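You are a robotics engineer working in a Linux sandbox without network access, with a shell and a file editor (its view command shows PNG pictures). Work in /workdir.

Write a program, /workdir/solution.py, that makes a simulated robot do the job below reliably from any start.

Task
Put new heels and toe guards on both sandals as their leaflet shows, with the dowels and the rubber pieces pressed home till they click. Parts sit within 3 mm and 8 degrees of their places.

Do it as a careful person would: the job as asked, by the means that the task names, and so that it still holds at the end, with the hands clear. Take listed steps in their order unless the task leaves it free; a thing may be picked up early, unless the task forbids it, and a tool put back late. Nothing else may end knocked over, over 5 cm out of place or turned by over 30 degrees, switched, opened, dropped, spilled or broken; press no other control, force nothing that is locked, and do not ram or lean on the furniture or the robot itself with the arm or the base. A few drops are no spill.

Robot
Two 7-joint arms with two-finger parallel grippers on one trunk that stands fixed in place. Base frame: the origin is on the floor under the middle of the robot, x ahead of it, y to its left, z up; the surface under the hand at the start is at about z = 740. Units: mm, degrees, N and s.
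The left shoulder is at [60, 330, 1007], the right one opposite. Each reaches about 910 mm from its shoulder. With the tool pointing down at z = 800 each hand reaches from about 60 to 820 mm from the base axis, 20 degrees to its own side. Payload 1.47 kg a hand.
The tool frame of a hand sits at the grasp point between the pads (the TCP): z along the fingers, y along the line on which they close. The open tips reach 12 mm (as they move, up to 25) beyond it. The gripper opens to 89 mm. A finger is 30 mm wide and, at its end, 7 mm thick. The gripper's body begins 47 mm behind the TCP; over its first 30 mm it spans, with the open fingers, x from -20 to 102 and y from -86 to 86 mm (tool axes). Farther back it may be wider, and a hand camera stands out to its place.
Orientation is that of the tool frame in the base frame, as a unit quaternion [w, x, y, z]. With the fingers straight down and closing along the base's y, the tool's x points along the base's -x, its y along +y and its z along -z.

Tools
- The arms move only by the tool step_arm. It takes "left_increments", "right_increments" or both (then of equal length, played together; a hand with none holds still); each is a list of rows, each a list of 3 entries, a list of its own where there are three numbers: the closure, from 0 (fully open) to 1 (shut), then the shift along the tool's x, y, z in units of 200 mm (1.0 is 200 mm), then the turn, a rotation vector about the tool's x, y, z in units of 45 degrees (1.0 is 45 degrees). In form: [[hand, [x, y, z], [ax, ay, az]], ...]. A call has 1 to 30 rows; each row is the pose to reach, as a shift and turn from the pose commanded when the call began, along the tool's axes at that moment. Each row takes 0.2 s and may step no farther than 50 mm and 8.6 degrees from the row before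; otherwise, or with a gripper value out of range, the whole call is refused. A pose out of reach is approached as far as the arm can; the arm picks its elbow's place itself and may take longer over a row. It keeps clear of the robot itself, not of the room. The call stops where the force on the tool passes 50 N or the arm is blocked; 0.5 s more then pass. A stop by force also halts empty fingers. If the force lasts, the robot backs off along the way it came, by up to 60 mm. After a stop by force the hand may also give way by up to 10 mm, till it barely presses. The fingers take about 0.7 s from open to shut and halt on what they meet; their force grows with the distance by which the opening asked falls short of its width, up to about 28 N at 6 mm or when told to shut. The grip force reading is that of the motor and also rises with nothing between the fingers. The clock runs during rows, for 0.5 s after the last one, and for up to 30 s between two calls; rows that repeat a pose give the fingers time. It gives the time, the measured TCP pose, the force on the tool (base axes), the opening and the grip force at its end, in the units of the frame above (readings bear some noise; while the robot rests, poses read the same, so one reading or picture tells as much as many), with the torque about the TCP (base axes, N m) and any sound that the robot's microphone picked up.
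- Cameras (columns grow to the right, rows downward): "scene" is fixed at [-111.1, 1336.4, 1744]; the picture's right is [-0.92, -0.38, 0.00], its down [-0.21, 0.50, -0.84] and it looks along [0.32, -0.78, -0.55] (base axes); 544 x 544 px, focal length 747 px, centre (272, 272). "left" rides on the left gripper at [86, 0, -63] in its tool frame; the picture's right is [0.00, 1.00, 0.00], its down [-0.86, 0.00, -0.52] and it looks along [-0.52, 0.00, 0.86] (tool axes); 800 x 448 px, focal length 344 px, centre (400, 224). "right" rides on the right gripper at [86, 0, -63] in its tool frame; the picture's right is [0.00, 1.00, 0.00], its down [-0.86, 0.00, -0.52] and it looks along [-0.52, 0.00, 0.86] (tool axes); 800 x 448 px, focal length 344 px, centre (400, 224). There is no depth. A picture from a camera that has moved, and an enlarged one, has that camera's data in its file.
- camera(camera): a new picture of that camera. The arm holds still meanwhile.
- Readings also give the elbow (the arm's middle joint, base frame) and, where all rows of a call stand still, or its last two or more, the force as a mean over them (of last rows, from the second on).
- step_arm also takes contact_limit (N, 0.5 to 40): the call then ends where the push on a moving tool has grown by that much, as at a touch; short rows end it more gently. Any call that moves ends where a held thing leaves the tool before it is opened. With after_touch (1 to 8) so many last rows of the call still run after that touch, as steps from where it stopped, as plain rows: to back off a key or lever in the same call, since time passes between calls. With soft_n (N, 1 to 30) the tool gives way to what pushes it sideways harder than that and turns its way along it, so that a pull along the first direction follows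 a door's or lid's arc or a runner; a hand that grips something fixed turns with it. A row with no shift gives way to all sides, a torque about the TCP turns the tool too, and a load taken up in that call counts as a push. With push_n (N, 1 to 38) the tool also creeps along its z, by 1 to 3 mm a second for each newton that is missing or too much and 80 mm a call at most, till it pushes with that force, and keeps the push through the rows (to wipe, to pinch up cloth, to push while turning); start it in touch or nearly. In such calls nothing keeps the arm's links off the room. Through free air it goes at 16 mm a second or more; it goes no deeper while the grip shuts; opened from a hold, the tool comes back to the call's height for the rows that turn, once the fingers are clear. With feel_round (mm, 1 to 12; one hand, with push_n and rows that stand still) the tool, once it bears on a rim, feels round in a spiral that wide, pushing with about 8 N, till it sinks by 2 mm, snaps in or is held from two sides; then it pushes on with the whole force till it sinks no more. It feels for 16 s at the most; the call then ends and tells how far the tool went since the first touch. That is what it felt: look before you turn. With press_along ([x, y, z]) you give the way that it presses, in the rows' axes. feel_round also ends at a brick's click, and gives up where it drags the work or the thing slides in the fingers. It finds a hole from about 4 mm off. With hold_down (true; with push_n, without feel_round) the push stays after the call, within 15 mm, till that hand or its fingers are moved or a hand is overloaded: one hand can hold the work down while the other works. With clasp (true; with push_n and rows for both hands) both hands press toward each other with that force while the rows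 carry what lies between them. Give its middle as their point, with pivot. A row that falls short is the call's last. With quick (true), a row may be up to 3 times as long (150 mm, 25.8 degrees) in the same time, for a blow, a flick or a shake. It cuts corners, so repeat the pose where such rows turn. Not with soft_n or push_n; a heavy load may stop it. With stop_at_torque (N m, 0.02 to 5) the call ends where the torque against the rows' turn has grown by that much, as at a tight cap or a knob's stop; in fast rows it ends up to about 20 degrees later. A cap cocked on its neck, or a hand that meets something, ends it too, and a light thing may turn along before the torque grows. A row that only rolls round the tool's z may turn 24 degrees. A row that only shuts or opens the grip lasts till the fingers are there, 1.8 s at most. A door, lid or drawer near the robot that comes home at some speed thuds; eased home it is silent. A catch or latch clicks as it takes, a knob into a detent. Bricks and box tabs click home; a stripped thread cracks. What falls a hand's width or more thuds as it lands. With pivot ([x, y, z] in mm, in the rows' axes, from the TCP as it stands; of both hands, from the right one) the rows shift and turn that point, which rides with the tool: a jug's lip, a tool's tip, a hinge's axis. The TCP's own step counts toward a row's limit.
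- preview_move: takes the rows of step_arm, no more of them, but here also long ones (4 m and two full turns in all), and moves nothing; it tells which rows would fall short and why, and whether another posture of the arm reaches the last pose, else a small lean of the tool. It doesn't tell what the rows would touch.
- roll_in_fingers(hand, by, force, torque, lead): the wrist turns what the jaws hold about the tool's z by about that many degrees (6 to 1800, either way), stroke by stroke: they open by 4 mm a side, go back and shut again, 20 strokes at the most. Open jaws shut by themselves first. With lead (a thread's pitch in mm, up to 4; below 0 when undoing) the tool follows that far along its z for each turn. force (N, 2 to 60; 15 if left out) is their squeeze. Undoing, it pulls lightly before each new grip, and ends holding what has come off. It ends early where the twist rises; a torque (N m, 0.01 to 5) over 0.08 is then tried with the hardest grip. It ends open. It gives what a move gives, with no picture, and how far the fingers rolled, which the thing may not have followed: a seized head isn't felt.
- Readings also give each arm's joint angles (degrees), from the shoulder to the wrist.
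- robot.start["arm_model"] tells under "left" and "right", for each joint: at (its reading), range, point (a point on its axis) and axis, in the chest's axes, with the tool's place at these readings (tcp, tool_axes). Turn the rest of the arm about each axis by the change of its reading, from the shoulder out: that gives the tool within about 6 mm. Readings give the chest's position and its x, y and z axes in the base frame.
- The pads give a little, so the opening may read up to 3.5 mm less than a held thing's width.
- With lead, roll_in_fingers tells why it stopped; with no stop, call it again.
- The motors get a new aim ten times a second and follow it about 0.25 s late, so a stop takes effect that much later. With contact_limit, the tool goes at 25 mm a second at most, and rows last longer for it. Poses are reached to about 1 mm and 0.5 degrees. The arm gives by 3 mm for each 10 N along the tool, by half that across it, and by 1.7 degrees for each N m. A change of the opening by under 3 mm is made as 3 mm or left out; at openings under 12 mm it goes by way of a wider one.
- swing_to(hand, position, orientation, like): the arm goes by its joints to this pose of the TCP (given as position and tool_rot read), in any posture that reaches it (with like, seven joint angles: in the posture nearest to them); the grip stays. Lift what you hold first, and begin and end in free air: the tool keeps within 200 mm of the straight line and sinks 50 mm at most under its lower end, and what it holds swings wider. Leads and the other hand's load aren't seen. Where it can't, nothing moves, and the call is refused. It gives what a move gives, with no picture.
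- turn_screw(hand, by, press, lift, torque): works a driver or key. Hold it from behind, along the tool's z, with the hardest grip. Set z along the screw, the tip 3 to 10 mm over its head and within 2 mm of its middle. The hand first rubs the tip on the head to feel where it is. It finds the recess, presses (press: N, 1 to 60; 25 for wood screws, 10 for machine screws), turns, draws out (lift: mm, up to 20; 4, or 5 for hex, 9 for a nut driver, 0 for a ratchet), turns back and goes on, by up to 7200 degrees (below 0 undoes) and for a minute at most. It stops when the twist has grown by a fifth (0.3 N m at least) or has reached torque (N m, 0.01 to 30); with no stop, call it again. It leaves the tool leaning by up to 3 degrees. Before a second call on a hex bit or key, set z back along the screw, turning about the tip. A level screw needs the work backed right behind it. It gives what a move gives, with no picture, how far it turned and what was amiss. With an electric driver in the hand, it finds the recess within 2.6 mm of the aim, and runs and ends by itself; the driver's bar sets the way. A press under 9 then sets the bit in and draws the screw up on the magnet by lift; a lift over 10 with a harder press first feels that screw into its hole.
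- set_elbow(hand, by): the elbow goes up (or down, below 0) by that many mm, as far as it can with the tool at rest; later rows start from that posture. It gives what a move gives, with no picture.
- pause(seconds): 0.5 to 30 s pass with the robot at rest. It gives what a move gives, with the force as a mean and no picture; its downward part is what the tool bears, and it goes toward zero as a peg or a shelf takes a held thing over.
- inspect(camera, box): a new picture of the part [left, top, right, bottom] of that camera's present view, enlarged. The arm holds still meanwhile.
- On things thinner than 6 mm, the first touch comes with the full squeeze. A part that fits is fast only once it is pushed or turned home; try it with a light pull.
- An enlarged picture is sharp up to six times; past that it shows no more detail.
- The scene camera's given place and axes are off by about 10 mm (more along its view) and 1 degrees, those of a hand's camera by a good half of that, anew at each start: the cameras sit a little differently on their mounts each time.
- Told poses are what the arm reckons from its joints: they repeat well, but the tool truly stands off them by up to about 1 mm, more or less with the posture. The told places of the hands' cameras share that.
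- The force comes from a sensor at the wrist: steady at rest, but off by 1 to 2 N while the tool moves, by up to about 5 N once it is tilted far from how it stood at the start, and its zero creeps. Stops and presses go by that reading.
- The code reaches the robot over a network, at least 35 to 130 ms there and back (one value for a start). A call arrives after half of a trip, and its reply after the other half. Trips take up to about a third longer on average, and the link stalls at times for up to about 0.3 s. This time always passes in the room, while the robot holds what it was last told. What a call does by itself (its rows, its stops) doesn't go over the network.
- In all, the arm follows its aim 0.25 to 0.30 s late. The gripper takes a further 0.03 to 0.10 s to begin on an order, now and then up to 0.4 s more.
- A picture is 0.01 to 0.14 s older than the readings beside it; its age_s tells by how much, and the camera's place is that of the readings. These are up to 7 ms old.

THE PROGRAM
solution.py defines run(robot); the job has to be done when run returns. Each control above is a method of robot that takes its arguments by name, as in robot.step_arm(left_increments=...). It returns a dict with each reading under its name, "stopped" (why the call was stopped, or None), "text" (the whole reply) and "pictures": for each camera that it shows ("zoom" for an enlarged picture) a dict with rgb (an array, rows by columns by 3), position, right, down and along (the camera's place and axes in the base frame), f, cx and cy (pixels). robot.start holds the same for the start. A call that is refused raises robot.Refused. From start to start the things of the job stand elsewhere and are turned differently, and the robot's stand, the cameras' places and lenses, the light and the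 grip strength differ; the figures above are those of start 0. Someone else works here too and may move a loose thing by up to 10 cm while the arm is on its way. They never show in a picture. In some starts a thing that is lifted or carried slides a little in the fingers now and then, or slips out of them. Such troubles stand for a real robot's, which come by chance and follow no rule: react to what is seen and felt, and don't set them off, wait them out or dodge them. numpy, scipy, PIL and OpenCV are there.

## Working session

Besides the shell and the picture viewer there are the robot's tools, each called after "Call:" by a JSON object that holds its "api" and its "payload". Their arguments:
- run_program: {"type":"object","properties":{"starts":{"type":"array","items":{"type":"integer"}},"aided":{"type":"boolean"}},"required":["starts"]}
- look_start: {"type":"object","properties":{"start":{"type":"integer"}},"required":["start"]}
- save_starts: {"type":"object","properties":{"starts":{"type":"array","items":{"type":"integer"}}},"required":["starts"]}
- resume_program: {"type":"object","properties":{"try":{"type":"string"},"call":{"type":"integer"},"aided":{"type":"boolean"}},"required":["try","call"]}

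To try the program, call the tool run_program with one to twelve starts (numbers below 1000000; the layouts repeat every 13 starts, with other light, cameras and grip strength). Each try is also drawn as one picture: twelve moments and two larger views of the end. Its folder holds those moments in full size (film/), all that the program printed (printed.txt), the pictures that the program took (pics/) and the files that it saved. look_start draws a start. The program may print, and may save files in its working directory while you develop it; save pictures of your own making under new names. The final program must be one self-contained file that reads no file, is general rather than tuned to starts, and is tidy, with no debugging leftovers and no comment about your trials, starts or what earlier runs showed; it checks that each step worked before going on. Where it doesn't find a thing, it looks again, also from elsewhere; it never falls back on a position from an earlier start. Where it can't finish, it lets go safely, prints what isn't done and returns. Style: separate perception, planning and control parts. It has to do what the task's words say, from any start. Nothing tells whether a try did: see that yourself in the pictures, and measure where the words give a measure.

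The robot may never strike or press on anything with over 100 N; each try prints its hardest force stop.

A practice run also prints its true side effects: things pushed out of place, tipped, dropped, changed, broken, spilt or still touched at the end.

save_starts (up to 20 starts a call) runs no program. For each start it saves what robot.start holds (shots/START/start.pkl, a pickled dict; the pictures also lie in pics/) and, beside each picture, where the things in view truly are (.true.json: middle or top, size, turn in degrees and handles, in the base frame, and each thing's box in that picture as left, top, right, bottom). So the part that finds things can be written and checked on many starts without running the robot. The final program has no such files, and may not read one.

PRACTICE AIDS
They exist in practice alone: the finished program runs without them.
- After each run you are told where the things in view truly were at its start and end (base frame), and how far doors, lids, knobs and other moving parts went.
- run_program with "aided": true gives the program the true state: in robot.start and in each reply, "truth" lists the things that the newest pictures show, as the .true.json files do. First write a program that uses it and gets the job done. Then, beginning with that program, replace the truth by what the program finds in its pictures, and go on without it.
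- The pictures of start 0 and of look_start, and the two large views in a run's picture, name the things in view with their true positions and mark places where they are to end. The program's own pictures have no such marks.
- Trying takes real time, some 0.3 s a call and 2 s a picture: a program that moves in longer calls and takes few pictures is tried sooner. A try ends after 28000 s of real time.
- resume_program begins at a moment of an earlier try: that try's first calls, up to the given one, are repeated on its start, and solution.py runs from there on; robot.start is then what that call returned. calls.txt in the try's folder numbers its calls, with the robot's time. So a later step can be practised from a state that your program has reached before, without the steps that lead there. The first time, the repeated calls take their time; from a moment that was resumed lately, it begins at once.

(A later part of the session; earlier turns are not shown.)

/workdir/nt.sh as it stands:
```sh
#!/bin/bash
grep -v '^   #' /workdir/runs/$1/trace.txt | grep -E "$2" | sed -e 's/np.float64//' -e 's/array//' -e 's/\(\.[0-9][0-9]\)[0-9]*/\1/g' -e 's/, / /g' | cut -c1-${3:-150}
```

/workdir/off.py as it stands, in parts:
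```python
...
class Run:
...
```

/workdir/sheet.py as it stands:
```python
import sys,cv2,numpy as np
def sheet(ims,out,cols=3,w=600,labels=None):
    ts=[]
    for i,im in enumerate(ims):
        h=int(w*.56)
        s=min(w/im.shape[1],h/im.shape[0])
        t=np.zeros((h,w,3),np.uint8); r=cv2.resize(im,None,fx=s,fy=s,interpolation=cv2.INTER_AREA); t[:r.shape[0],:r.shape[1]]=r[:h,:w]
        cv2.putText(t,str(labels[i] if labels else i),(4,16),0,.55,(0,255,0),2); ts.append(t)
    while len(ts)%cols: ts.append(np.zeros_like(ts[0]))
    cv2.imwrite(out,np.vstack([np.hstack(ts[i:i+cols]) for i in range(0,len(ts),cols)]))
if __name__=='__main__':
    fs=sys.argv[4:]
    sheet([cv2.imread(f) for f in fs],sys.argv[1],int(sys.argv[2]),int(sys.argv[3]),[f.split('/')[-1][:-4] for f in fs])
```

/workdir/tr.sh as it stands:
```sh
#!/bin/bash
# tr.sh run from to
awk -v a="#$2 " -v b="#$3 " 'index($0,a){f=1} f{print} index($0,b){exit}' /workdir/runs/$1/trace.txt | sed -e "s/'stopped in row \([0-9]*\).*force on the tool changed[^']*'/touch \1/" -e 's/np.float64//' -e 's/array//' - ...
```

```bash
cd /workdir && ./tr.sh 022_start7 320 332 200; python3 - <<'E'
from off import *
r=Run('022_start7')
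for n,name,k,rep in r.log['calls']:
    if rep.get('truth') and n>300:
        b=[(t['centre'],t['tilt']) for t in rep['truth'] if t['name']=='heel block']
        if len(b)>1 or n<340 or n>800: print(n,b)
E
```

```text
#320 l 1 608.5 [598.3, 174.1, 844.3] F [0.1, -0.5, -0.6] w 71.6 j7 73.0 
#321 l 16 612.3 [597.6, 173.6, 773.9] F [0.2, -0.7, -0.4] w 71.6 j7 71.5 
#322 l 1 613.8 [598.1, 173.7, 774.4] F [0.1, -0.6, -0.5] w 52.6 j7 71.3 
#323 l 3 614.9 [597.4, 173.7, 798.8] F [0.0, -0.3, -1.2] w 52.6 j7 71.9 
#324 l 18 619.1 [498.1, 130.4, 923.5] F [0.1, -0.3, -1.1] w 52.6 j7 -1.5 
#325 l 6 620.9 [485.9, 131.7, 924.2] F [0.1, -0.3, -0.5] w 66.2 j7 -1.2 ['heard: thud']
DROP heel block 0.56 [485.9, 131.7, 924.2]
TROUBLE Slipped('it left the fingers')
CHECKPOINT 325
#326 l 3 622.1 [485.9, 131.7, 924.2] F [0.1, -0.3, -0.5] w 66.2 j7 -1.2 
#327 l 2 623.0 [485.8, 132.2, 941.8] F [-0.1, -0.3, -0.6] w 66.2 j7 -1.4 
#328 r 3 624.2 [450.3, -499.6, 1020.7] F [0.5, -0.7, -0.3] w 19.4 j7 68.4 
#329 l 15 628.0 [445.1, 131.5, 942.6] F [1.5, -0.4, 0.5] w 88.6 j7 48.9 
#330 camera
STOCK heel lift [] 0
STOCK heel tip [] 2
STOCK toe guard [] 2
STOCK dowel block [] 1
LEAD 0 0.27 [469.17, 331.72, 770.42]
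LEAD 0 0.27 [469.17, 331.72, 770.42]
#331 l 11 635.7 [418.9, 39.9, 942.6] F [1.5, -0.1, 0.5] w 88.6 j7 65.9 
#332 camera
301 [([599.0, 174.0, 755.0], 0), ([623.0, 266.0, 755.0], 0)]
302 [([599.0, 174.0, 755.0], 0), ([623.0, 266.0, 755.0], 0)]
303 [([599.0, 174.0, 755.0], 0), ([623.0, 266.0, 755.0], 0)]
304 [([599.0, 174.0, 755.0], 0), ([623.0, 266.0, 755.0], 0)]
305 [([599.0, 174.0, 755.0], 0), ([623.0, 266.0, 755.0], 0)]
306 [([599.0, 174.0, 755.0], 0), ([623.0, 266.0, 755.0], 0)]
307 [([599.0, 174.0, 755.0], 0), ([623.0, 266.0, 755.0], 0)]
308 [([599.0, 174.0, 755.0], 0), ([623.0, 266.0, 755.0], 0)]
309 [([599.0, 174.0, 755.0], 0), ([623.0, 266.0, 755.0], 0)]
310 [([599.0, 174.0, 755.0], 0), ([623.0, 266.0, 755.0], 0)]
311 [([599.0, 174.0, 755.0], 0), ([623.0, 266.0, 755.0], 0)]
312 [([599.0, 174.0, 755.0], 0), ([623.0, 266.0, 755.0], 0)]
313 [([599.0, 174.0, 755.0], 0), ([623.0, 266.0, 755.0], 0)]
314 [([599.0, 174.0, 755.0], 0), ([623.0, 266.0, 755.0], 0)]
315 [([599.0, 174.0, 755.0], 0), ([623.0, 266.0, 755.0], 0)]
316 [([599.0, 174.0, 755.0], 0), ([623.0, 266.0, 755.0], 0)]
317 [([599.0, 174.0, 755.0], 0), ([623.0, 266.0, 755.0], 0)]
318 [([599.0, 174.0, 755.0], 0), ([623.0, 266.0, 755.0], 0)]
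319 [([599.0, 174.0, 755.0], 0), ([623.0, 266.0, 755.0], 0)]
320 [([599.0, 174.0, 755.0], 0), ([623.0, 266.0, 755.0], 0)]
321 [([599.0, 174.0, 755.0], 0), ([623.0, 266.0, 755.0], 0)]
322 [([599.0, 174.0, 755.0], 0), ([623.0, 266.0, 755.0], 0)]
323 [([598.0, 174.0, 780.0], 0), ([623.0, 266.0, 755.0], 0)]
324 [([499.0, 130.0, 904.0], 0), ([623.0, 266.0, 755.0], 0)]
325 [([121.0, 140.0, 61.0], 179), ([623.0, 266.0, 755.0], 0)]
326 [([122.0, 140.0, 61.0], 180), ([623.0, 266.0, 755.0], 0)]
327 [([122.0, 140.0, 61.0], 180), ([623.0, 266.0, 755.0], 0)]
328 [([122.0, 140.0, 61.0], 180), ([623.0, 266.0, 755.0], 0)]
329 [([122.0, 140.0, 61.0], 180), ([623.0, 266.0, 755.0], 0)]
330 [([122.0, 140.0, 61.0], 180), ([623.0, 266.0, 755.0], 0)]
331 [([122.0, 140.0, 61.0], 180), ([623.0, 266.0, 755.0], 0)]
332 [([122.0, 140.0, 61.0], 180), ([623.0, 266.0, 755.0], 0)]
333 [([122.0, 140.0, 61.0], 180), ([623.0, 266.0, 755.0], 0)]
334 [([122.0, 140.0, 61.0], 180), ([623.0, 266.0, 755.0], 0)]
335 [([122.0, 140.0, 61.0], 180), ([623.0, 266.0, 755.0], 0)]
336 [([122.0, 140.0, 61.0], 180), ([623.0, 266.0, 755.0], 0)]
337 [([122.0, 140.0, 61.0], 180), ([623.0, 266.0, 755.0], 0)]
338 [([122.0, 140.0, 61.0], 180), ([623.0, 266.0, 755.0], 0)]
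339 [([122.0, 140.0, 61.0], 180), ([623.0, 266.0, 755.0], 0)]
340 [([122.0, 140.0, 61.0], 180), ([623.0, 266.0, 755.0], 0)]
341 [([122.0, 140.0, 61.0], 180), ([623.0, 266.0, 755.0], 0)]
342 [([122.0, 140.0, 61.0], 180), ([623.0, 266.0, 755.0], 0)]
343 [([122.0, 140.0, 61.0], 180), ([623.0, 266.0, 755.0], 0)]
344 [([122.0, 140.0, 61.0], 180), ([623.0, 266.0, 755.0], 0)]
345 [([122.0, 140.0, 61.0], 180), ([623.0, 266.0, 755.0], 0)]
346 [([122.0, 140.0, 61.0], 180), ([623.0, 266.0, 755.0], 0)]
347 [([122.0, 140.0, 61.0], 180), ([623.0, 266.0, 755.0], 0)]
348 [([122.0, 140.0, 61.0], 180), ([623.0, 266.0, 755.0], 0)]
349 [([122.0, 140.0, 61.0], 180), ([623.0, 266.0, 755.0], 0)]
350 [([122.0, 140.0, 61.0], 180), ([623.0, 266.0, 755.0], 0)]
351 [([122.0, 140.0, 61.0], 180), ([623.0, 266.0, 755.0], 0)]
352 [([122.0, 140.0, 61.0], 180), ([623.0, 266.0, 755.0], 0)]
353 [([122.0, 140.0, 61.0], 180), ([623.0, 266.0, 755.0], 0)]
354 [([122.0, 140.0, 61.0], 180), ([623.0, 266.0, 755.0], 0)]
355 [([122.0, 140.0, 61.0], 180), ([623.0, 266.0, 755.0], 0)]
356 [([122.0, 140.0, 61.0], 180), ([623.0, 266.0, 755.0], 0)]
357 [([122.0, 140.0, 61.0], 180), ([623.0, 266.0, 755.0], 0)]
358 [([122.0, 140.0, 61.0], 180), ([623.0, 266.0, 755.0], 0)]
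359 [([122.0, 140.0, 61.0], 180), ([623.0, 266.0, 755.0], 0)]
360 [([122.0, 140.0, 61.0], 180), ([623.0, 266.0, 755.0], 0)]
361 [([122.0, 140.0, 61.0], 180), ([623.0, 266.0, 755.0], 0)]
362 [([122.0, 140.0, 61.0], 180), ([623.0, 266.0, 755.0], 0)]
363 [([122.0, 140.0, 61.0], 180), ([623.0, 266.0, 755.0], 0)]
364 [([122.0, 140.0, 61.0], 180), ([623.0, 266.0, 755.0], 0)]
365 [([122.0, 140.0, 61.0], 180), ([623.0, 266.0, 755.0], 0)]
366 [([122.0, 140.0, 61.0], 180), ([623.0, 266.0, 755.0], 0)]
367 [([122.0, 140.0, 61.0], 180), ([623.0, 266.0, 755.0], 0)]
368 [([122.0, 140.0, 61.0], 180), ([623.0, 266.0, 755.0], 0)]
369 [([122.0, 140.0, 61.0], 180), ([623.0, 266.0, 755.0], 0)]
370 [([122.0, 140.0, 61.0], 180), ([623.0, 266.0, 755.0], 0)]
371 [([122.0, 140.0, 61.0], 180), ([623.0, 266.0, 755.0], 0)]
372 [([122.0, 140.0, 61.0], 180), ([623.0, 266.0, 755.0], 0)]
373 [([122.0, 140.0, 61.0], 180), ([623.0, 266.0, 755.0], 0)]
374 [([122.0, 140.0, 61.0], 180), ([623.0, 266.0, 755.0], 0)]
375 [([122.0, 140.0, 61.0], 180), ([623.0, 266.0, 755.0], 0)]
376 [([122.0, 140.0, 61.0], 180), ([623.0, 266.0, 755.0], 0)]
377 [([122.0, 140.0, 61.0], 180), ([623.0, 266.0, 755.0], 0)]
378 [([122.0, 140.0, 61.0], 180), ([623.0, 266.0, 755.0], 0)]
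379 [([122.0, 140.0, 61.0], 180), ([623.0, 266.0, 755.0], 0)]
380 [([122.0, 140.0, 61.0], 180), ([623.0, 266.0, 755.0], 0)]
381 [([122.0, 140.0, 61.0], 180), ([623.0, 266.0, 756.0], 0)]
382 [([122.0, 140.0, 61.0], 180), ([624.0, 266.0, 780.0], 0)]
383 [([122.0, 140.0, 61.0], 180), ([384.0, 101.0, 899.0], 0)]
384 [([122.0, 140.0, 61.0], 180), ([384.0, 101.0, 899.0], 0)]
385 [([122.0, 140.0, 61.0], 180), ([429.0, 99.0, 886.0], 0)]
386 [([122.0, 140.0, 61.0], 180), ([429.0, 99.0, 865.0], 0)]
387 [([122.0, 140.0, 61.0], 180), ([429.0, 100.0, 838.0], 0)]
388 [([122.0, 140.0, 61.0], 180), ([429.0, 100.0, 838.0], 0)]
389 [([122.0, 140.0, 61.0], 180), ([429.0, 100.0, 838.0], 0)]
390 [([122.0, 140.0, 61.0], 180), ([429.0, 100.0, 838.0], 0)]
391 [([122.0, 140.0, 61.0], 180), ([429.0, 100.0, 838.0], 0)]
392 [([122.0, 140.0, 61.0], 180), ([429.0, 100.0, 838.0], 0)]
393 [([122.0, 140.0, 61.0], 180), ([429.0, 100.0, 838.0], 0)]
394 [([122.0, 140.0, 61.0], 180), ([429.0, 100.0, 838.0], 0)]
395 [([122.0, 140.0, 61.0], 180), ([429.0, 100.0, 838.0], 0)]
396 [([122.0, 140.0, 61.0], 180), ([429.0, 100.0, 838.0], 0)]
397 [([122.0, 140.0, 61.0], 180), ([429.0, 100.0, 838.0], 0)]
398 [([122.0, 140.0, 61.0], 180), ([429.0, 100.0, 838.0], 0)]
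399 [([122.0, 140.0, 61.0], 180), ([429.0, 100.0, 838.0], 0)]
400 [([122.0, 140.0, 61.0], 180), ([429.0, 100.0, 838.0], 0)]
401 [([122.0, 140.0, 61.0], 180), ([429.0, 100.0, 838.0], 0)]
402 [([122.0, 140.0, 61.0], 180), ([429.0, 100.0, 838.0], 0)]
403 [([122.0, 140.0, 61.0], 180), ([429.0, 100.0, 838.0], 0)]
404 [([122.0, 140.0, 61.0], 180), ([429.0, 100.0, 838.0], 0)]
405 [([122.0, 140.0, 61.0], 180), ([429.0, 100.0, 838.0], 0)]
406 [([122.0, 140.0, 61.0], 180), ([429.0, 100.0, 838.0], 0)]
407 [([122.0, 140.0, 61.0], 180), ([429.0, 100.0, 838.0], 0)]
408 [([122.0, 140.0, 61.0], 180), ([429.0, 100.0, 838.0], 0)]
409 [([122.0, 140.0, 61.0], 180), ([429.0, 100.0, 838.0], 0)]
410 [([122.0, 140.0, 61.0], 180), ([429.0, 100.0, 838.0], 0)]
411 [([122.0, 140.0, 61.0], 180), ([429.0, 100.0, 838.0], 0)]
412 [([122.0, 140.0, 61.0], 180), ([429.0, 100.0, 838.0], 0)]
413 [([122.0, 140.0, 61.0], 180), ([429.0, 100.0, 838.0], 0)]
414 [([122.0, 140.0, 61.0], 180), ([429.0, 100.0, 838.0], 0)]
415 [([122.0, 140.0, 61.0], 180), ([429.0, 100.0, 838.0], 0)]
416 [([122.0, 140.0, 61.0], 180), ([429.0, 100.0, 838.0], 0)]
417 [([122.0, 140.0, 61.0], 180), ([429.0, 100.0, 838.0], 0)]
418 [([122.0, 140.0, 61.0], 180), ([429.0, 100.0, 838.0], 0)]
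419 [([122.0, 140.0, 61.0], 180), ([429.0, 100.0, 838.0], 0)]
420 [([122.0, 140.0, 61.0], 180), ([429.0, 100.0, 838.0], 0)]
421 [([122.0, 140.0, 61.0], 180), ([429.0, 100.0, 838.0], 0)]
422 [([122.0, 140.0, 61.0], 180), ([429.0, 100.0, 838.0], 0)]
423 [([122.0, 140.0, 61.0], 180), ([429.0, 100.0, 838.0], 0)]
424 [([122.0, 140.0, 61.0], 180), ([429.0, 100.0, 838.0], 0)]
425 [([122.0, 140.0, 61.0], 180), ([429.0, 100.0, 838.0], 0)]
426 [([122.0, 140.0, 61.0], 180), ([429.0, 100.0, 838.0], 0)]
427 [([122.0, 140.0, 61.0], 180), ([429.0, 100.0, 838.0], 0)]
428 [([122.0, 140.0, 61.0], 180), ([429.0, 100.0, 838.0], 0)]
429 [([122.0, 140.0, 61.0], 180), ([429.0, 100.0, 838.0], 0)]
430 [([122.0, 140.0, 61.0], 180), ([429.0, 100.0, 838.0], 0)]
431 [([122.0, 140.0, 61.0], 180), ([429.0, 100.0, 838.0], 0)]
432 [([122.0, 140.0, 61.0], 180), ([429.0, 100.0, 838.0], 0)]
433 [([122.0, 140.0, 61.0], 180), ([429.0, 100.0, 838.0], 0)]
434 [([122.0, 140.0, 61.0], 180), ([429.0, 100.0, 838.0], 0)]
435 [([122.0, 140.0, 61.0], 180), ([429.0, 100.0, 838.0], 0)]
436 [([122.0, 140.0, 61.0], 180), ([429.0, 100.0, 838.0], 0)]
437 [([122.0, 140.0, 61.0], 180), ([429.0, 100.0, 838.0], 0)]
438 [([122.0, 140.0, 61.0], 180), ([429.0, 100.0, 838.0], 0)]
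439 [([122.0, 140.0, 61.0], 180), ([429.0, 100.0, 838.0], 0)]
440 [([122.0, 140.0, 61.0], 180), ([429.0, 100.0, 838.0], 0)]
441 [([122.0, 140.0, 61.0], 180), ([429.0, 100.0, 838.0], 0)]
442 [([122.0, 140.0, 61.0], 180), ([429.0, 100.0, 838.0], 0)]
443 [([122.0, 140.0, 61.0], 180), ([429.0, 100.0, 838.0], 0)]
444 [([122.0, 140.0, 61.0], 180), ([429.0, 100.0, 838.0], 0)]
445 [([122.0, 140.0, 61.0], 180), ([429.0, 100.0, 838.0], 0)]
446 [([122.0, 140.0, 61.0], 180), ([429.0, 100.0, 838.0], 0)]
447 [([122.0, 140.0, 61.0], 180), ([429.0, 100.0, 838.0], 0)]
448 [([122.0, 140.0, 61.0], 180), ([429.0, 100.0, 838.0], 0)]
449 [([122.0, 140.0, 61.0], 180), ([429.0, 100.0, 838.0], 0)]
450 [([122.0, 140.0, 61.0], 180), ([429.0, 100.0, 838.0], 0)]
451 [([122.0, 140.0, 61.0], 180), ([429.0, 100.0, 838.0], 0)]
452 [([122.0, 140.0, 61.0], 180), ([429.0, 100.0, 838.0], 0)]
453 [([122.0, 140.0, 61.0], 180), ([429.0, 100.0, 838.0], 0)]
454 [([122.0, 140.0, 61.0], 180), ([429.0, 100.0, 838.0], 0)]
455 [([122.0, 140.0, 61.0], 180), ([429.0, 100.0, 838.0], 0)]
456 [([122.0, 140.0, 61.0], 180), ([429.0, 100.0, 838.0], 0)]
457 [([122.0, 140.0, 61.0], 180), ([429.0, 100.0, 838.0], 0)]
458 [([122.0, 140.0, 61.0], 180), ([429.0, 100.0, 838.0], 0)]
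459 [([122.0, 140.0, 61.0], 180), ([429.0, 100.0, 838.0], 0)]
460 [([122.0, 140.0, 61.0], 180), ([429.0, 100.0, 838.0], 0)]
461 [([122.0, 140.0, 61.0], 180), ([429.0, 100.0, 838.0], 0)]
462 [([122.0, 140.0, 61.0], 180), ([429.0, 100.0, 838.0], 0)]
463 [([122.0, 140.0, 61.0], 180), ([429.0, 100.0, 838.0], 0)]
464 [([122.0, 140.0, 61.0], 180), ([429.0, 100.0, 838.0], 0)]
465 [([122.0, 140.0, 61.0], 180), ([429.0, 100.0, 838.0], 0)]
466 [([122.0, 140.0, 61.0], 180), ([429.0, 100.0, 838.0], 0)]
467 [([122.0, 140.0, 61.0], 180), ([429.0, 100.0, 838.0], 0)]
468 [([122.0, 140.0, 61.0], 180), ([429.0, 100.0, 838.0], 0)]
469 [([122.0, 140.0, 61.0], 180), ([429.0, 100.0, 838.0], 0)]
470 [([122.0, 140.0, 61.0], 180), ([429.0, 100.0, 838.0], 0)]
471 [([122.0, 140.0, 61.0], 180), ([429.0, 100.0, 838.0], 0)]
472 [([122.0, 140.0, 61.0], 180), ([429.0, 100.0, 838.0], 0)]
473 [([122.0, 140.0, 61.0], 180), ([429.0, 100.0, 838.0], 0)]
474 [([122.0, 140.0, 61.0], 180), ([429.0, 100.0, 838.0], 0)]
475 [([122.0, 140.0, 61.0], 180), ([429.0, 100.0, 838.0], 0)]
476 [([122.0, 140.0, 61.0], 180), ([429.0, 100.0, 838.0], 0)]
477 [([122.0, 140.0, 61.0], 180), ([429.0, 100.0, 838.0], 0)]
478 [([122.0, 140.0, 61.0], 180), ([429.0, 100.0, 838.0], 0)]
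479 [([122.0, 140.0, 61.0], 180), ([429.0, 100.0, 838.0], 0)]
480 [([122.0, 140.0, 61.0], 180), ([429.0, 100.0, 838.0], 0)]
481 [([122.0, 140.0, 61.0], 180), ([429.0, 100.0, 838.0], 0)]
482 [([122.0, 140.0, 61.0], 180), ([429.0, 100.0, 838.0], 0)]
483 [([122.0, 140.0, 61.0], 180), ([429.0, 100.0, 838.0], 0)]
484 [([122.0, 140.0, 61.0], 180), ([429.0, 100.0, 838.0], 0)]
485 [([122.0, 140.0, 61.0], 180), ([429.0, 100.0, 838.0], 0)]
486 [([122.0, 140.0, 61.0], 180), ([429.0, 100.0, 838.0], 0)]
487 [([122.0, 140.0, 61.0], 180), ([429.0, 100.0, 838.0], 0)]
488 [([122.0, 140.0, 61.0], 180), ([429.0, 100.0, 838.0], 0)]
489 [([122.0, 140.0, 61.0], 180), ([429.0, 100.0, 838.0], 0)]
490 [([122.0, 140.0, 61.0], 180), ([429.0, 100.0, 838.0], 0)]
491 [([122.0, 140.0, 61.0], 180), ([429.0, 100.0, 838.0], 0)]
492 [([122.0, 140.0, 61.0], 180), ([429.0, 100.0, 838.0], 0)]
493 [([122.0, 140.0, 61.0], 180), ([429.0, 100.0, 838.0], 0)]
494 [([122.0, 140.0, 61.0], 180), ([429.0, 100.0, 838.0], 0)]
495 [([122.0, 140.0, 61.0], 180), ([429.0, 100.0, 838.0], 0)]
496 [([122.0, 140.0, 61.0], 180), ([429.0, 100.0, 838.0], 0)]
497 [([122.0, 140.0, 61.0], 180), ([429.0, 100.0, 838.0], 0)]
498 [([122.0, 140.0, 61.0], 180), ([429.0, 100.0, 838.0], 0)]
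499 [([122.0, 140.0, 61.0], 180), ([429.0, 100.0, 838.0], 0)]
500 [([122.0, 140.0, 61.0], 180), ([429.0, 100.0, 838.0], 0)]
501 [([122.0, 140.0, 61.0], 180), ([429.0, 100.0, 838.0], 0)]
502 [([122.0, 140.0, 61.0], 180), ([429.0, 100.0, 838.0], 0)]
503 [([122.0, 140.0, 61.0], 180), ([429.0, 100.0, 838.0], 0)]
504 [([122.0, 140.0, 61.0], 180), ([429.0, 100.0, 838.0], 0)]
505 [([122.0, 140.0, 61.0], 180), ([429.0, 100.0, 838.0], 0)]
506 [([122.0, 140.0, 61.0], 180), ([429.0, 100.0, 838.0], 0)]
507 [([122.0, 140.0, 61.0], 180), ([429.0, 100.0, 838.0], 0)]
508 [([122.0, 140.0, 61.0], 180), ([429.0, 100.0, 838.0], 0)]
509 [([122.0, 140.0, 61.0], 180), ([429.0, 100.0, 838.0], 0)]
510 [([122.0, 140.0, 61.0], 180), ([429.0, 100.0, 838.0], 0)]
511 [([122.0, 140.0, 61.0], 180), ([429.0, 100.0, 838.0], 0)]
512 [([122.0, 140.0, 61.0], 180), ([429.0, 100.0, 838.0], 0)]
513 [([122.0, 140.0, 61.0], 180), ([429.0, 100.0, 838.0], 0)]
514 [([122.0, 140.0, 61.0], 180), ([429.0, 100.0, 838.0], 0)]
515 [([122.0, 140.0, 61.0], 180), ([429.0, 100.0, 838.0], 0)]
516 [([122.0, 140.0, 61.0], 180), ([429.0, 100.0, 838.0], 0)]
517 [([122.0, 140.0, 61.0], 180), ([429.0, 100.0, 838.0], 0)]
518 [([122.0, 140.0, 61.0], 180), ([429.0, 100.0, 838.0], 0)]
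519 [([122.0, 140.0, 61.0], 180), ([429.0, 100.0, 838.0], 0)]
520 [([122.0, 140.0, 61.0], 180), ([429.0, 100.0, 838.0], 0)]
521 [([122.0, 140.0, 61.0], 180), ([429.0, 100.0, 838.0], 0)]
522 [([122.0, 140.0, 61.0], 180), ([429.0, 100.0, 838.0], 0)]
523 [([122.0, 140.0, 61.0], 180), ([429.0, 100.0, 838.0], 0)]
524 [([122.0, 140.0, 61.0], 180), ([429.0, 100.0, 838.0], 0)]
525 [([122.0, 140.0, 61.0], 180), ([429.0, 100.0, 838.0], 0)]
< truncated lines 248-291 >
...0), ([429.0, 100.0, 838.0], 0)]
570 [([122.0, 140.0, 61.0], 180), ([429.0, 100.0, 838.0], 0)]
571 [([122.0, 140.0, 61.0], 180), ([429.0, 100.0, 838.0], 0)]
572 [([122.0, 140.0, 61.0], 180), ([429.0, 100.0, 838.0], 0)]
573 [([122.0, 140.0, 61.0], 180), ([429.0, 100.0, 838.0], 0)]
574 [([122.0, 140.0, 61.0], 180), ([429.0, 100.0, 838.0], 0)]
575 [([122.0, 140.0, 61.0], 180), ([429.0, 100.0, 838.0], 0)]
576 [([122.0, 140.0, 61.0], 180), ([429.0, 100.0, 838.0], 0)]
577 [([122.0, 140.0, 61.0], 180), ([429.0, 100.0, 838.0], 0)]
578 [([122.0, 140.0, 61.0], 180), ([429.0, 100.0, 838.0], 0)]
579 [([122.0, 140.0, 61.0], 180), ([429.0, 100.0, 838.0], 0)]
580 [([122.0, 140.0, 61.0], 180), ([429.0, 100.0, 838.0], 0)]
581 [([122.0, 140.0, 61.0], 180), ([429.0, 100.0, 838.0], 0)]
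582 [([122.0, 140.0, 61.0], 180), ([429.0, 100.0, 838.0], 0)]
583 [([122.0, 140.0, 61.0], 180), ([429.0, 100.0, 838.0], 0)]
584 [([122.0, 140.0, 61.0], 180), ([429.0, 100.0, 838.0], 0)]
585 [([122.0, 140.0, 61.0], 180), ([429.0, 100.0, 838.0], 0)]
586 [([122.0, 140.0, 61.0], 180), ([429.0, 100.0, 838.0], 0)]
587 [([122.0, 140.0, 61.0], 180), ([429.0, 100.0, 838.0], 0)]
588 [([122.0, 140.0, 61.0], 180), ([429.0, 100.0, 838.0], 0)]
589 [([122.0, 140.0, 61.0], 180), ([429.0, 100.0, 838.0], 0)]
590 [([122.0, 140.0, 61.0], 180), ([429.0, 100.0, 838.0], 0)]
591 [([122.0, 140.0, 61.0], 180), ([429.0, 100.0, 838.0], 0)]
592 [([122.0, 140.0, 61.0], 180), ([429.0, 100.0, 838.0], 0)]
593 [([122.0, 140.0, 61.0], 180), ([429.0, 100.0, 838.0], 0)]
594 [([122.0, 140.0, 61.0], 180), ([429.0, 100.0, 838.0], 0)]
595 [([122.0, 140.0, 61.0], 180), ([429.0, 100.0, 838.0], 0)]
596 [([122.0, 140.0, 61.0], 180), ([429.0, 100.0, 838.0], 0)]
597 [([122.0, 140.0, 61.0], 180), ([429.0, 100.0, 838.0], 0)]
598 [([122.0, 140.0, 61.0], 180), ([429.0, 100.0, 838.0], 0)]
599 [([122.0, 140.0, 61.0], 180), ([429.0, 100.0, 838.0], 0)]
600 [([122.0, 140.0, 61.0], 180), ([429.0, 100.0, 838.0], 0)]
601 [([122.0, 140.0, 61.0], 180), ([429.0, 100.0, 838.0], 0)]
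602 [([122.0, 140.0, 61.0], 180), ([429.0, 100.0, 838.0], 0)]
603 [([122.0, 140.0, 61.0], 180), ([429.0, 100.0, 838.0], 0)]
604 [([122.0, 140.0, 61.0], 180), ([429.0, 100.0, 838.0], 0)]
605 [([122.0, 140.0, 61.0], 180), ([429.0, 100.0, 838.0], 0)]
606 [([122.0, 140.0, 61.0], 180), ([429.0, 100.0, 838.0], 0)]
607 [([122.0, 140.0, 61.0], 180), ([429.0, 100.0, 838.0], 0)]
608 [([122.0, 140.0, 61.0], 180), ([429.0, 100.0, 838.0], 0)]
609 [([122.0, 140.0, 61.0], 180), ([429.0, 100.0, 838.0], 0)]
610 [([122.0, 140.0, 61.0], 180), ([429.0, 100.0, 838.0], 0)]
611 [([122.0, 140.0, 61.0], 180), ([429.0, 100.0, 838.0], 0)]
612 [([122.0, 140.0, 61.0], 180), ([429.0, 100.0, 838.0], 0)]
613 [([122.0, 140.0, 61.0], 180), ([429.0, 100.0, 838.0], 0)]
614 [([122.0, 140.0, 61.0], 180), ([429.0, 100.0, 838.0], 0)]
615 [([122.0, 140.0, 61.0], 180), ([429.0, 100.0, 838.0], 0)]
616 [([122.0, 140.0, 61.0], 180), ([429.0, 100.0, 838.0], 0)]
617 [([122.0, 140.0, 61.0], 180), ([429.0, 100.0, 838.0], 0)]
618 [([122.0, 140.0, 61.0], 180), ([429.0, 100.0, 838.0], 0)]
619 [([122.0, 140.0, 61.0], 180), ([429.0, 100.0, 838.0], 0)]
620 [([122.0, 140.0, 61.0], 180), ([429.0, 100.0, 838.0], 0)]
621 [([122.0, 140.0, 61.0], 180), ([429.0, 100.0, 838.0], 0)]
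622 [([122.0, 140.0, 61.0], 180), ([429.0, 100.0, 838.0], 0)]
623 [([122.0, 140.0, 61.0], 180), ([429.0, 100.0, 838.0], 0)]
624 [([122.0, 140.0, 61.0], 180), ([429.0, 100.0, 838.0], 0)]
625 [([122.0, 140.0, 61.0], 180), ([429.0, 100.0, 838.0], 0)]
626 [([122.0, 140.0, 61.0], 180), ([429.0, 100.0, 838.0], 0)]
627 [([122.0, 140.0, 61.0], 180), ([429.0, 100.0, 838.0], 0)]
628 [([122.0, 140.0, 61.0], 180), ([429.0, 100.0, 838.0], 0)]
629 [([122.0, 140.0, 61.0], 180), ([429.0, 100.0, 838.0], 0)]
630 [([122.0, 140.0, 61.0], 180), ([429.0, 100.0, 838.0], 0)]
631 [([122.0, 140.0, 61.0], 180), ([429.0, 100.0, 838.0], 0)]
632 [([122.0, 140.0, 61.0], 180), ([429.0, 100.0, 838.0], 0)]
633 [([122.0, 140.0, 61.0], 180), ([429.0, 100.0, 838.0], 0)]
634 [([122.0, 140.0, 61.0], 180), ([429.0, 100.0, 838.0], 0)]
635 [([122.0, 140.0, 61.0], 180), ([429.0, 100.0, 838.0], 0)]
636 [([122.0, 140.0, 61.0], 180), ([429.0, 100.0, 838.0], 0)]
637 [([122.0, 140.0, 61.0], 180), ([429.0, 100.0, 838.0], 0)]
638 [([122.0, 140.0, 61.0], 180), ([429.0, 100.0, 838.0], 0)]
639 [([122.0, 140.0, 61.0], 180), ([429.0, 100.0, 838.0], 0)]
640 [([122.0, 140.0, 61.0], 180), ([429.0, 100.0, 838.0], 0)]
641 [([122.0, 140.0, 61.0], 180), ([429.0, 100.0, 838.0], 0)]
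642 [([122.0, 140.0, 61.0], 180), ([429.0, 100.0, 838.0], 0)]
643 [([122.0, 140.0, 61.0], 180), ([429.0, 100.0, 838.0], 0)]
644 [([122.0, 140.0, 61.0], 180), ([429.0, 100.0, 838.0], 0)]
645 [([122.0, 140.0, 61.0], 180), ([429.0, 100.0, 838.0], 0)]
646 [([122.0, 140.0, 61.0], 180), ([429.0, 100.0, 838.0], 0)]
647 [([122.0, 140.0, 61.0], 180), ([429.0, 100.0, 838.0], 0)]
648 [([122.0, 140.0, 61.0], 180), ([429.0, 100.0, 838.0], 0)]
649 [([122.0, 140.0, 61.0], 180), ([429.0, 100.0, 838.0], 0)]
650 [([122.0, 140.0, 61.0], 180), ([429.0, 100.0, 838.0], 0)]
651 [([122.0, 140.0, 61.0], 180), ([429.0, 100.0, 838.0], 0)]
652 [([122.0, 140.0, 61.0], 180), ([429.0, 100.0, 838.0], 0)]
653 [([122.0, 140.0, 61.0], 180), ([429.0, 100.0, 838.0], 0)]
654 [([122.0, 140.0, 61.0], 180), ([429.0, 100.0, 838.0], 0)]
655 [([122.0, 140.0, 61.0], 180), ([429.0, 100.0, 838.0], 0)]
656 [([122.0, 140.0, 61.0], 180), ([429.0, 100.0, 838.0], 0)]
657 [([122.0, 140.0, 61.0], 180), ([429.0, 100.0, 838.0], 0)]
658 [([122.0, 140.0, 61.0], 180), ([429.0, 100.0, 838.0], 0)]
659 [([122.0, 140.0, 61.0], 180), ([429.0, 100.0, 838.0], 0)]
660 [([122.0, 140.0, 61.0], 180), ([429.0, 100.0, 838.0], 0)]
661 [([122.0, 140.0, 61.0], 180), ([429.0, 100.0, 838.0], 0)]
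662 [([122.0, 140.0, 61.0], 180), ([429.0, 100.0, 838.0], 0)]
663 [([122.0, 140.0, 61.0], 180), ([429.0, 100.0, 838.0], 0)]
664 [([122.0, 140.0, 61.0], 180), ([429.0, 100.0, 838.0], 0)]
665 [([122.0, 140.0, 61.0], 180), ([429.0, 100.0, 838.0], 0)]
666 [([122.0, 140.0, 61.0], 180), ([429.0, 100.0, 838.0], 0)]
667 [([122.0, 140.0, 61.0], 180), ([429.0, 100.0, 838.0], 0)]
668 [([122.0, 140.0, 61.0], 180), ([429.0, 100.0, 838.0], 0)]
669 [([122.0, 140.0, 61.0], 180), ([429.0, 100.0, 838.0], 0)]
670 [([122.0, 140.0, 61.0], 180), ([429.0, 100.0, 838.0], 0)]
671 [([122.0, 140.0, 61.0], 180), ([429.0, 100.0, 838.0], 0)]
672 [([122.0, 140.0, 61.0], 180), ([429.0, 100.0, 838.0], 0)]
673 [([122.0, 140.0, 61.0], 180), ([429.0, 100.0, 838.0], 0)]
674 [([122.0, 140.0, 61.0], 180), ([429.0, 100.0, 838.0], 0)]
675 [([122.0, 140.0, 61.0], 180), ([429.0, 100.0, 838.0], 0)]
676 [([122.0, 140.0, 61.0], 180), ([429.0, 100.0, 838.0], 0)]
677 [([122.0, 140.0, 61.0], 180), ([429.0, 100.0, 838.0], 0)]
678 [([122.0, 140.0, 61.0], 180), ([429.0, 100.0, 838.0], 0)]
679 [([122.0, 140.0, 61.0], 180), ([429.0, 100.0, 838.0], 0)]
680 [([122.0, 140.0, 61.0], 180), ([429.0, 100.0, 838.0], 0)]
681 [([122.0, 140.0, 61.0], 180), ([429.0, 100.0, 838.0], 0)]
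682 [([122.0, 140.0, 61.0], 180), ([429.0, 100.0, 838.0], 0)]
683 [([122.0, 140.0, 61.0], 180), ([429.0, 100.0, 838.0], 0)]
684 [([122.0, 140.0, 61.0], 180), ([429.0, 100.0, 838.0], 0)]
685 [([122.0, 140.0, 61.0], 180), ([429.0, 100.0, 838.0], 0)]
686 [([122.0, 140.0, 61.0], 180), ([429.0, 100.0, 838.0], 0)]
687 [([122.0, 140.0, 61.0], 180), ([429.0, 100.0, 838.0], 0)]
688 [([122.0, 140.0, 61.0], 180), ([429.0, 100.0, 838.0], 0)]
689 [([122.0, 140.0, 61.0], 180), ([429.0, 100.0, 838.0], 0)]
690 [([122.0, 140.0, 61.0], 180), ([429.0, 100.0, 838.0], 0)]
691 [([122.0, 140.0, 61.0], 180), ([429.0, 100.0, 838.0], 0)]
692 [([122.0, 140.0, 61.0], 180), ([429.0, 100.0, 838.0], 0)]
693 [([122.0, 140.0, 61.0], 180), ([429.0, 100.0, 838.0], 0)]
694 [([122.0, 140.0, 61.0], 180), ([429.0, 100.0, 838.0], 0)]
695 [([122.0, 140.0, 61.0], 180), ([429.0, 100.0, 838.0], 0)]
696 [([122.0, 140.0, 61.0], 180), ([429.0, 100.0, 838.0], 0)]
697 [([122.0, 140.0, 61.0], 180), ([429.0, 100.0, 838.0], 0)]
698 [([122.0, 140.0, 61.0], 180), ([429.0, 100.0, 838.0], 0)]
699 [([122.0, 140.0, 61.0], 180), ([429.0, 100.0, 838.0], 0)]
700 [([122.0, 140.0, 61.0], 180), ([429.0, 100.0, 838.0], 0)]
701 [([122.0, 140.0, 61.0], 180), ([429.0, 100.0, 838.0], 0)]
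702 [([122.0, 140.0, 61.0], 180), ([429.0, 100.0, 838.0], 0)]
703 [([122.0, 140.0, 61.0], 180), ([429.0, 100.0, 838.0], 0)]
704 [([122.0, 140.0, 61.0], 180), ([429.0, 100.0, 838.0], 0)]
705 [([122.0, 140.0, 61.0], 180), ([429.0, 100.0, 838.0], 0)]
706 [([122.0, 140.0, 61.0], 180), ([429.0, 100.0, 838.0], 0)]
707 [([122.0, 140.0, 61.0], 180), ([429.0, 100.0, 838.0], 0)]
708 [([122.0, 140.0, 61.0], 180), ([429.0, 100.0, 838.0], 0)]
709 [([122.0, 140.0, 61.0], 180), ([429.0, 100.0, 838.0], 0)]
710 [([122.0, 140.0, 61.0], 180), ([429.0, 100.0, 838.0], 0)]
711 [([122.0, 140.0, 61.0], 180), ([429.0, 100.0, 838.0], 0)]
712 [([122.0, 140.0, 61.0], 180), ([429.0, 100.0, 838.0], 0)]
713 [([122.0, 140.0, 61.0], 180), ([429.0, 100.0, 838.0], 0)]
714 [([122.0, 140.0, 61.0], 180), ([429.0, 100.0, 838.0], 0)]
715 [([122.0, 140.0, 61.0], 180), ([429.0, 100.0, 838.0], 0)]
716 [([122.0, 140.0, 61.0], 180), ([429.0, 100.0, 838.0], 0)]
717 [([122.0, 140.0, 61.0], 180), ([429.0, 100.0, 838.0], 0)]
718 [([122.0, 140.0, 61.0], 180), ([429.0, 100.0, 838.0], 0)]
719 [([122.0, 140.0, 61.0], 180), ([429.0, 100.0, 838.0], 0)]
720 [([122.0, 140.0, 61.0], 180), ([429.0, 100.0, 838.0], 0)]
721 [([122.0, 140.0, 61.0], 180), ([429.0, 100.0, 838.0], 0)]
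722 [([122.0, 140.0, 61.0], 180), ([429.0, 100.0, 838.0], 0)]
723 [([122.0, 140.0, 61.0], 180), ([429.0, 100.0, 838.0], 0)]
724 [([122.0, 140.0, 61.0], 180), ([429.0, 100.0, 838.0], 0)]
725 [([122.0, 140.0, 61.0], 180), ([429.0, 100.0, 838.0], 0)]
726 [([122.0, 140.0, 61.0], 180), ([429.0, 100.0, 838.0], 0)]
727 [([122.0, 140.0, 61.0], 180), ([429.0, 100.0, 838.0], 0)]
728 [([122.0, 140.0, 61.0], 180), ([429.0, 100.0, 838.0], 0)]
729 [([122.0, 140.0, 61.0], 180), ([429.0, 100.0, 838.0], 0)]
730 [([122.0, 140.0, 61.0], 180), ([429.0, 100.0, 838.0], 0)]
731 [([122.0, 140.0, 61.0], 180), ([429.0, 100.0, 838.0], 0)]
732 [([122.0, 140.0, 61.0], 180), ([429.0, 100.0, 838.0], 0)]
733 [([122.0, 140.0, 61.0], 180), ([429.0, 100.0, 838.0], 0)]
734 [([122.0, 140.0, 61.0], 180), ([429.0, 100.0, 838.0], 0)]
735 [([122.0, 140.0, 61.0], 180), ([429.0, 100.0, 838.0], 0)]
736 [([122.0, 140.0, 61.0], 180), ([429.0, 100.0, 838.0], 0)]
737 [([122.0, 140.0, 61.0], 180), ([429.0, 100.0, 838.0], 0)]
738 [([122.0, 140.0, 61.0], 180), ([429.0, 100.0, 838.0], 0)]
739 [([122.0, 140.0, 61.0], 180), ([429.0, 100.0, 838.0], 0)]
740 [([122.0, 140.0, 61.0], 180), ([429.0, 100.0, 838.0], 0)]
741 [([122.0, 140.0, 61.0], 180), ([429.0, 100.0, 838.0], 0)]
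742 [([122.0, 140.0, 61.0], 180), ([429.0, 100.0, 838.0], 0)]
743 [([122.0, 140.0, 61.0], 180), ([429.0, 100.0, 838.0], 0)]
744 [([122.0, 140.0, 61.0], 180), ([429.0, 100.0, 838.0], 0)]
745 [([122.0, 140.0, 61.0], 180), ([429.0, 100.0, 838.0], 0)]
746 [([122.0, 140.0, 61.0], 180), ([429.0, 100.0, 838.0], 0)]
747 [([122.0, 140.0, 61.0], 180), ([429.0, 100.0, 838.0], 0)]
748 [([122.0, 140.0, 61.0], 180), ([429.0, 100.0, 838.0], 0)]
749 [([122.0, 140.0, 61.0], 180), ([429.0, 100.0, 838.0], 0)]
750 [([122.0, 140.0, 61.0], 180), ([429.0, 100.0, 838.0], 0)]
751 [([122.0, 140.0, 61.0], 180), ([429.0, 100.0, 838.0], 0)]
752 [([122.0, 140.0, 61.0], 180), ([429.0, 100.0, 838.0], 0)]
753 [([122.0, 140.0, 61.0], 180), ([429.0, 100.0, 838.0], 0)]
754 [([122.0, 140.0, 61.0], 180), ([429.0, 100.0, 838.0], 0)]
755 [([122.0, 140.0, 61.0], 180), ([429.0, 100.0, 838.0], 0)]
756 [([122.0, 140.0, 61.0], 180), ([429.0, 100.0, 838.0], 0)]
757 [([122.0, 140.0, 61.0], 180), ([429.0, 100.0, 838.0], 0)]
758 [([122.0, 140.0, 61.0], 180), ([429.0, 100.0, 838.0], 0)]
759 [([122.0, 140.0, 61.0], 180), ([429.0, 100.0, 838.0], 0)]
760 [([122.0, 140.0, 61.0], 180), ([429.0, 100.0, 838.0], 0)]
761 [([122.0, 140.0, 61.0], 180), ([429.0, 100.0, 838.0], 0)]
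762 [([122.0, 140.0, 61.0], 180), ([429.0, 100.0, 838.0], 0)]
763 [([122.0, 140.0, 61.0], 180), ([429.0, 100.0, 838.0], 0)]
764 [([122.0, 140.0, 61.0], 180), ([429.0, 100.0, 838.0], 0)]
765 [([122.0, 140.0, 61.0], 180), ([429.0, 100.0, 838.0], 0)]
766 [([122.0, 140.0, 61.0], 180), ([429.0, 100.0, 838.0], 0)]
767 [([122.0, 140.0, 61.0], 180), ([429.0, 100.0, 838.0], 0)]
768 [([122.0, 140.0, 61.0], 180), ([429.0, 100.0, 838.0], 0)]
769 [([122.0, 140.0, 61.0], 180), ([429.0, 100.0, 838.0], 0)]
770 [([122.0, 140.0, 61.0], 180), ([429.0, 100.0, 838.0], 0)]
771 [([122.0, 140.0, 61.0], 180), ([429.0, 100.0, 838.0], 0)]
772 [([122.0, 140.0, 61.0], 180), ([429.0, 100.0, 838.0], 0)]
773 [([122.0, 140.0, 61.0], 180), ([429.0, 100.0, 838.0], 0)]
774 [([122.0, 140.0, 61.0], 180), ([429.0, 100.0, 838.0], 0)]
775 [([122.0, 140.0, 61.0], 180), ([429.0, 100.0, 838.0], 0)]
776 [([122.0, 140.0, 61.0], 180), ([429.0, 100.0, 838.0], 0)]
777 [([122.0, 140.0, 61.0], 180), ([429.0, 100.0, 838.0], 0)]
778 [([122.0, 140.0, 61.0], 180), ([429.0, 100.0, 838.0], 0)]
779 [([122.0, 140.0, 61.0], 180), ([429.0, 100.0, 838.0], 0)]
780 [([122.0, 140.0, 61.0], 180), ([429.0, 100.0, 838.0], 0)]
781 [([122.0, 140.0, 61.0], 180), ([429.0, 100.0, 838.0], 0)]
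782 [([122.0, 140.0, 61.0], 180), ([429.0, 100.0, 838.0], 0)]
783 [([122.0, 140.0, 61.0], 180), ([429.0, 100.0, 838.0], 0)]
784 [([122.0, 140.0, 61.0], 180), ([429.0, 100.0, 838.0], 0)]
785 [([122.0, 140.0, 61.0], 180), ([429.0, 100.0, 838.0], 0)]
786 [([122.0, 140.0, 61.0], 180), ([429.0, 100.0, 838.0], 0)]
787 [([122.0, 140.0, 61.0], 180), ([429.0, 100.0, 838.0], 0)]
788 [([122.0, 140.0, 61.0], 180), ([429.0, 100.0, 838.0], 0)]
789 [([122.0, 140.0, 61.0], 180), ([429.0, 100.0, 838.0], 0)]
790 [([122.0, 140.0, 61.0], 180), ([429.0, 100.0, 838.0], 0)]
791 [([122.0, 140.0, 61.0], 180), ([429.0, 100.0, 838.0], 0)]
792 [([122.0, 140.0, 61.0], 180), ([429.0, 100.0, 838.0], 0)]
793 [([122.0, 140.0, 61.0], 180), ([429.0, 100.0, 838.0], 0)]
794 [([122.0, 140.0, 61.0], 180), ([429.0, 100.0, 838.0], 0)]
795 [([122.0, 140.0, 61.0], 180), ([429.0, 100.0, 838.0], 0)]
796 [([122.0, 140.0, 61.0], 180), ([429.0, 100.0, 838.0], 0)]
797 [([122.0, 140.0, 61.0], 180), ([429.0, 100.0, 838.0], 0)]
798 [([122.0, 140.0, 61.0], 180), ([429.0, 100.0, 838.0], 0)]
799 [([122.0, 140.0, 61.0], 180), ([429.0, 100.0, 838.0], 0)]
800 [([122.0, 140.0, 61.0], 180), ([429.0, 100.0, 838.0], 0)]
801 [([122.0, 140.0, 61.0], 180), ([429.0, 100.0, 838.0], 0)]
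802 [([122.0, 140.0, 61.0], 180), ([429.0, 100.0, 838.0], 0)]
803 [([122.0, 140.0, 61.0], 180), ([429.0, 100.0, 838.0], 0)]
804 [([122.0, 140.0, 61.0], 180), ([429.0, 100.0, 838.0], 0)]
805 [([122.0, 140.0, 61.0], 180), ([429.0, 100.0, 838.0], 0)]
806 [([122.0, 140.0, 61.0], 180), ([429.0, 100.0, 838.0], 0)]
807 [([122.0, 140.0, 61.0], 180), ([429.0, 100.0, 838.0], 0)]
808 [([122.0, 140.0, 61.0], 180), ([429.0, 100.0, 838.0], 0)]
809 [([122.0, 140.0, 61.0], 180), ([429.0, 100.0, 838.0], 0)]
810 [([122.0, 140.0, 61.0], 180), ([429.0, 100.0, 838.0], 0)]
```

View /workdir/runs/022_start7/film.png

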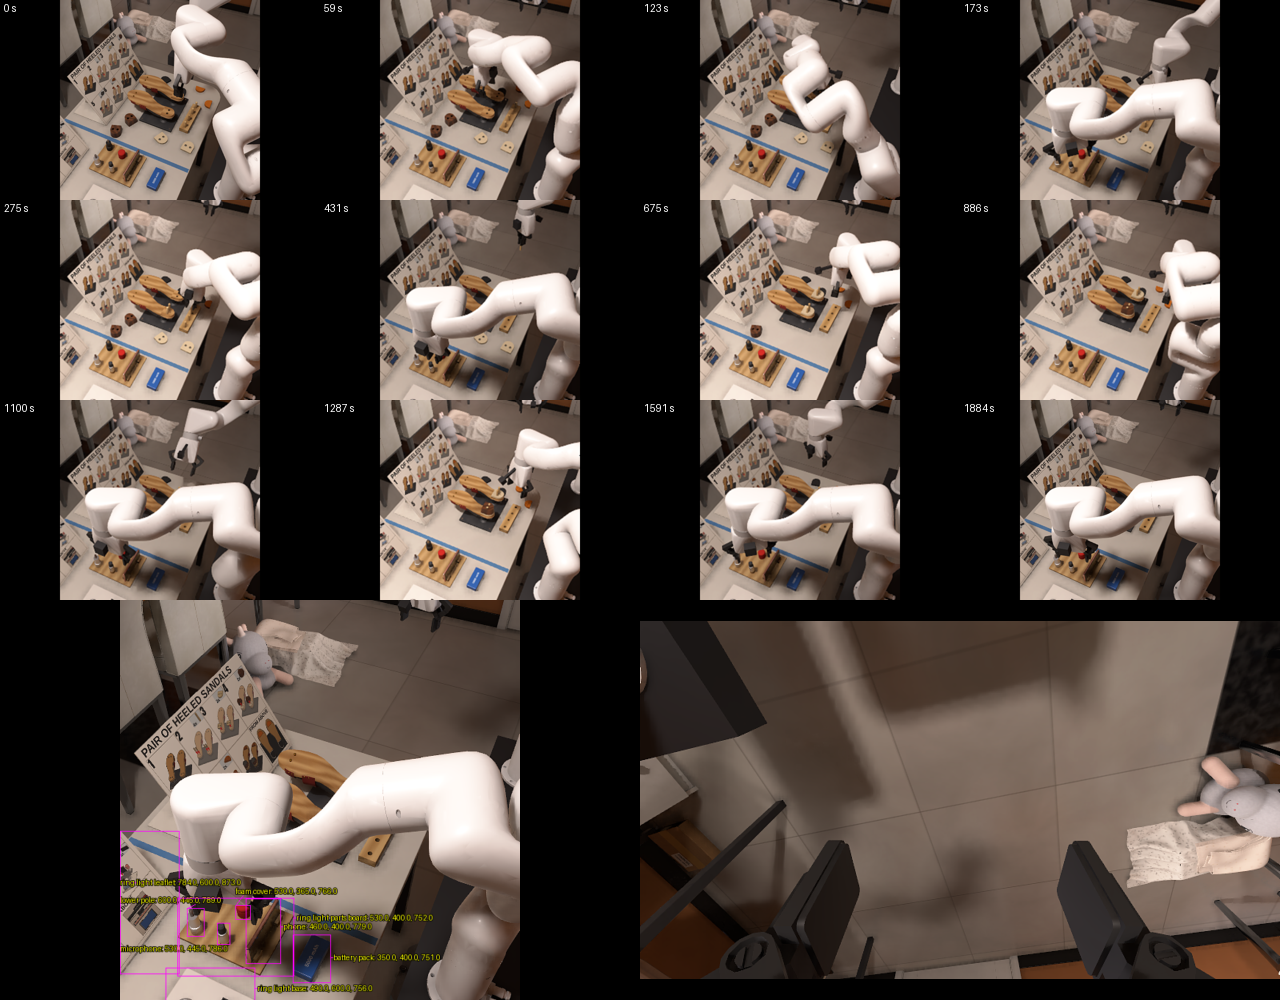

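```bash
cd /workdir && cat > truth.py <<'E'
"""truth.py run name [from] : prints the truth of things with that name whenever it changes by more than 6 mm and rests"""
from off import *
r=Run(sys.argv[1]); last=None; prev=None; k=0
for n,name,a,rep in r.log['calls']:
    if rep.get('truth') and n>=int(sys.argv[3] if len(sys.argv)>3 else 0) and n<=int(sys.argv[4] if len(sys.argv)>4 else 1e9):
        b=np.array([t['centre']+[t['tilt']] for t in rep['truth'] if t['name']==sys.argv[2]])
        if last is None or b.shape!=last.shape or (b.size and np.abs(b-last).max()>6):
            print(n,np.int32(b).tolist()); last=b; k+=1
            if k>25: break
E
./nt.sh 022_start0 "DROP|EXAMINE|TRUE|PLAN|HANDOVER|LAY|TROUBLE|CHECKPOINT|UNSURE|BLOCKED|PRESS|SIGHT" 110 | awk '/toe guard/{f=1} f' | awk '!s[$0]++' | head -32; python3 truth.py 022_start0 "toe guard" 500; python3 truth.py 022_start7 "heel tip" 640
```

```text
PLAN toe guard right [377.5 -164.17 745.48] ((71.64) ([0. 0. 0.])) 32.6 0.0 False
SIGHT toe guard [372.23 -162.77 740.48 0.0 0.0 -17.82] 0.87
DROP toe guard 0.46 [451.9 -48.5 917.1]
TROUBLE Slipped('it left the fingers')
CHECKPOINT 477
EXAMINE toe guard [432.02 -49.95 838.45] [432.55 -50.99 835.93] tilt 23.94 0.82 False
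  TRUE [([432.0 -52.0 830.0] 24)]
PLAN toe guard right [432.55 -50.99 835.93] ((178.39) ([ 2.45e+00 -4.19e-16  0.00e+00])) 32.6 2.6 True
SIGHT toe guard [436.66 -56.65 831.49 -20.77 -16.43 87.38] 0.87
TROUBLE Trouble('the fingers shut to 0.0 mm not to 32.6')
CHECKPOINT 494
EXAMINE toe guard [236.23 -150.04 740.38] [255.02 -149.24 749.05] tilt 0.0 0.93 True
  TRUE [([254.0 -150.0 745.0] 0)]
EXAMINE toe guard [282.55 -150.48 768.37] [254.94 -149.2 749.48] tilt 0.0 0.93 True
PLAN toe guard right [255.01 -149.14 745.48] ((-115.52) ([0. 0. 0.])) 32.6 0.0 False
SIGHT toe guard [249.71 -146.75 740.48 0.0 0.0 -25.58] 0.89
CHECKPOINT 562
TROUBLE NotToBeHad('no toe guard is to be seen where a hand can take it')
CHECKPOINT 592
EXAMINE toe guard [549.41 42.6 876.07] [559.76 50.41 861.98] tilt 0.0 0.87 True
  TRUE [([560.0 50.0 858.0] 0)]
CHECKPOINT 628
CHECKPOINT 657
500 [[254, -150, 745, 0], [456, 20, 767, 90]]
540 [[254, -150, 771, 0], [456, 20, 767, 90]]
541 [[560, 6, 889, 0], [456, 20, 767, 90]]
543 [[560, 50, 877, 0], [456, 20, 767, 90]]
545 [[560, 50, 863, 0], [456, 20, 767, 90]]
640 [[444, -113, 745, 0], [562, -160, 745, 0]]
653 [[444, -113, 745, 0], [562, -159, 770, 0]]
654 [[444, -113, 745, 0], [486, -12, 893, 0]]
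655 [[444, -113, 745, 0], [477, 6, 894, 0]]
656 [[444, -113, 745, 0], [431, 37, 773, 90]]
671 [[499, -166, 745, 0], [431, 37, 773, 90]]
689 [[499, -166, 770, 0], [431, 37, 773, 90]]
690 [[429, 145, 889, 0], [431, 37, 773, 90]]
692 [[429, 100, 876, 0], [431, 37, 773, 90]]
693 [[429, 100, 860, 0], [431, 37, 773, 90]]
```

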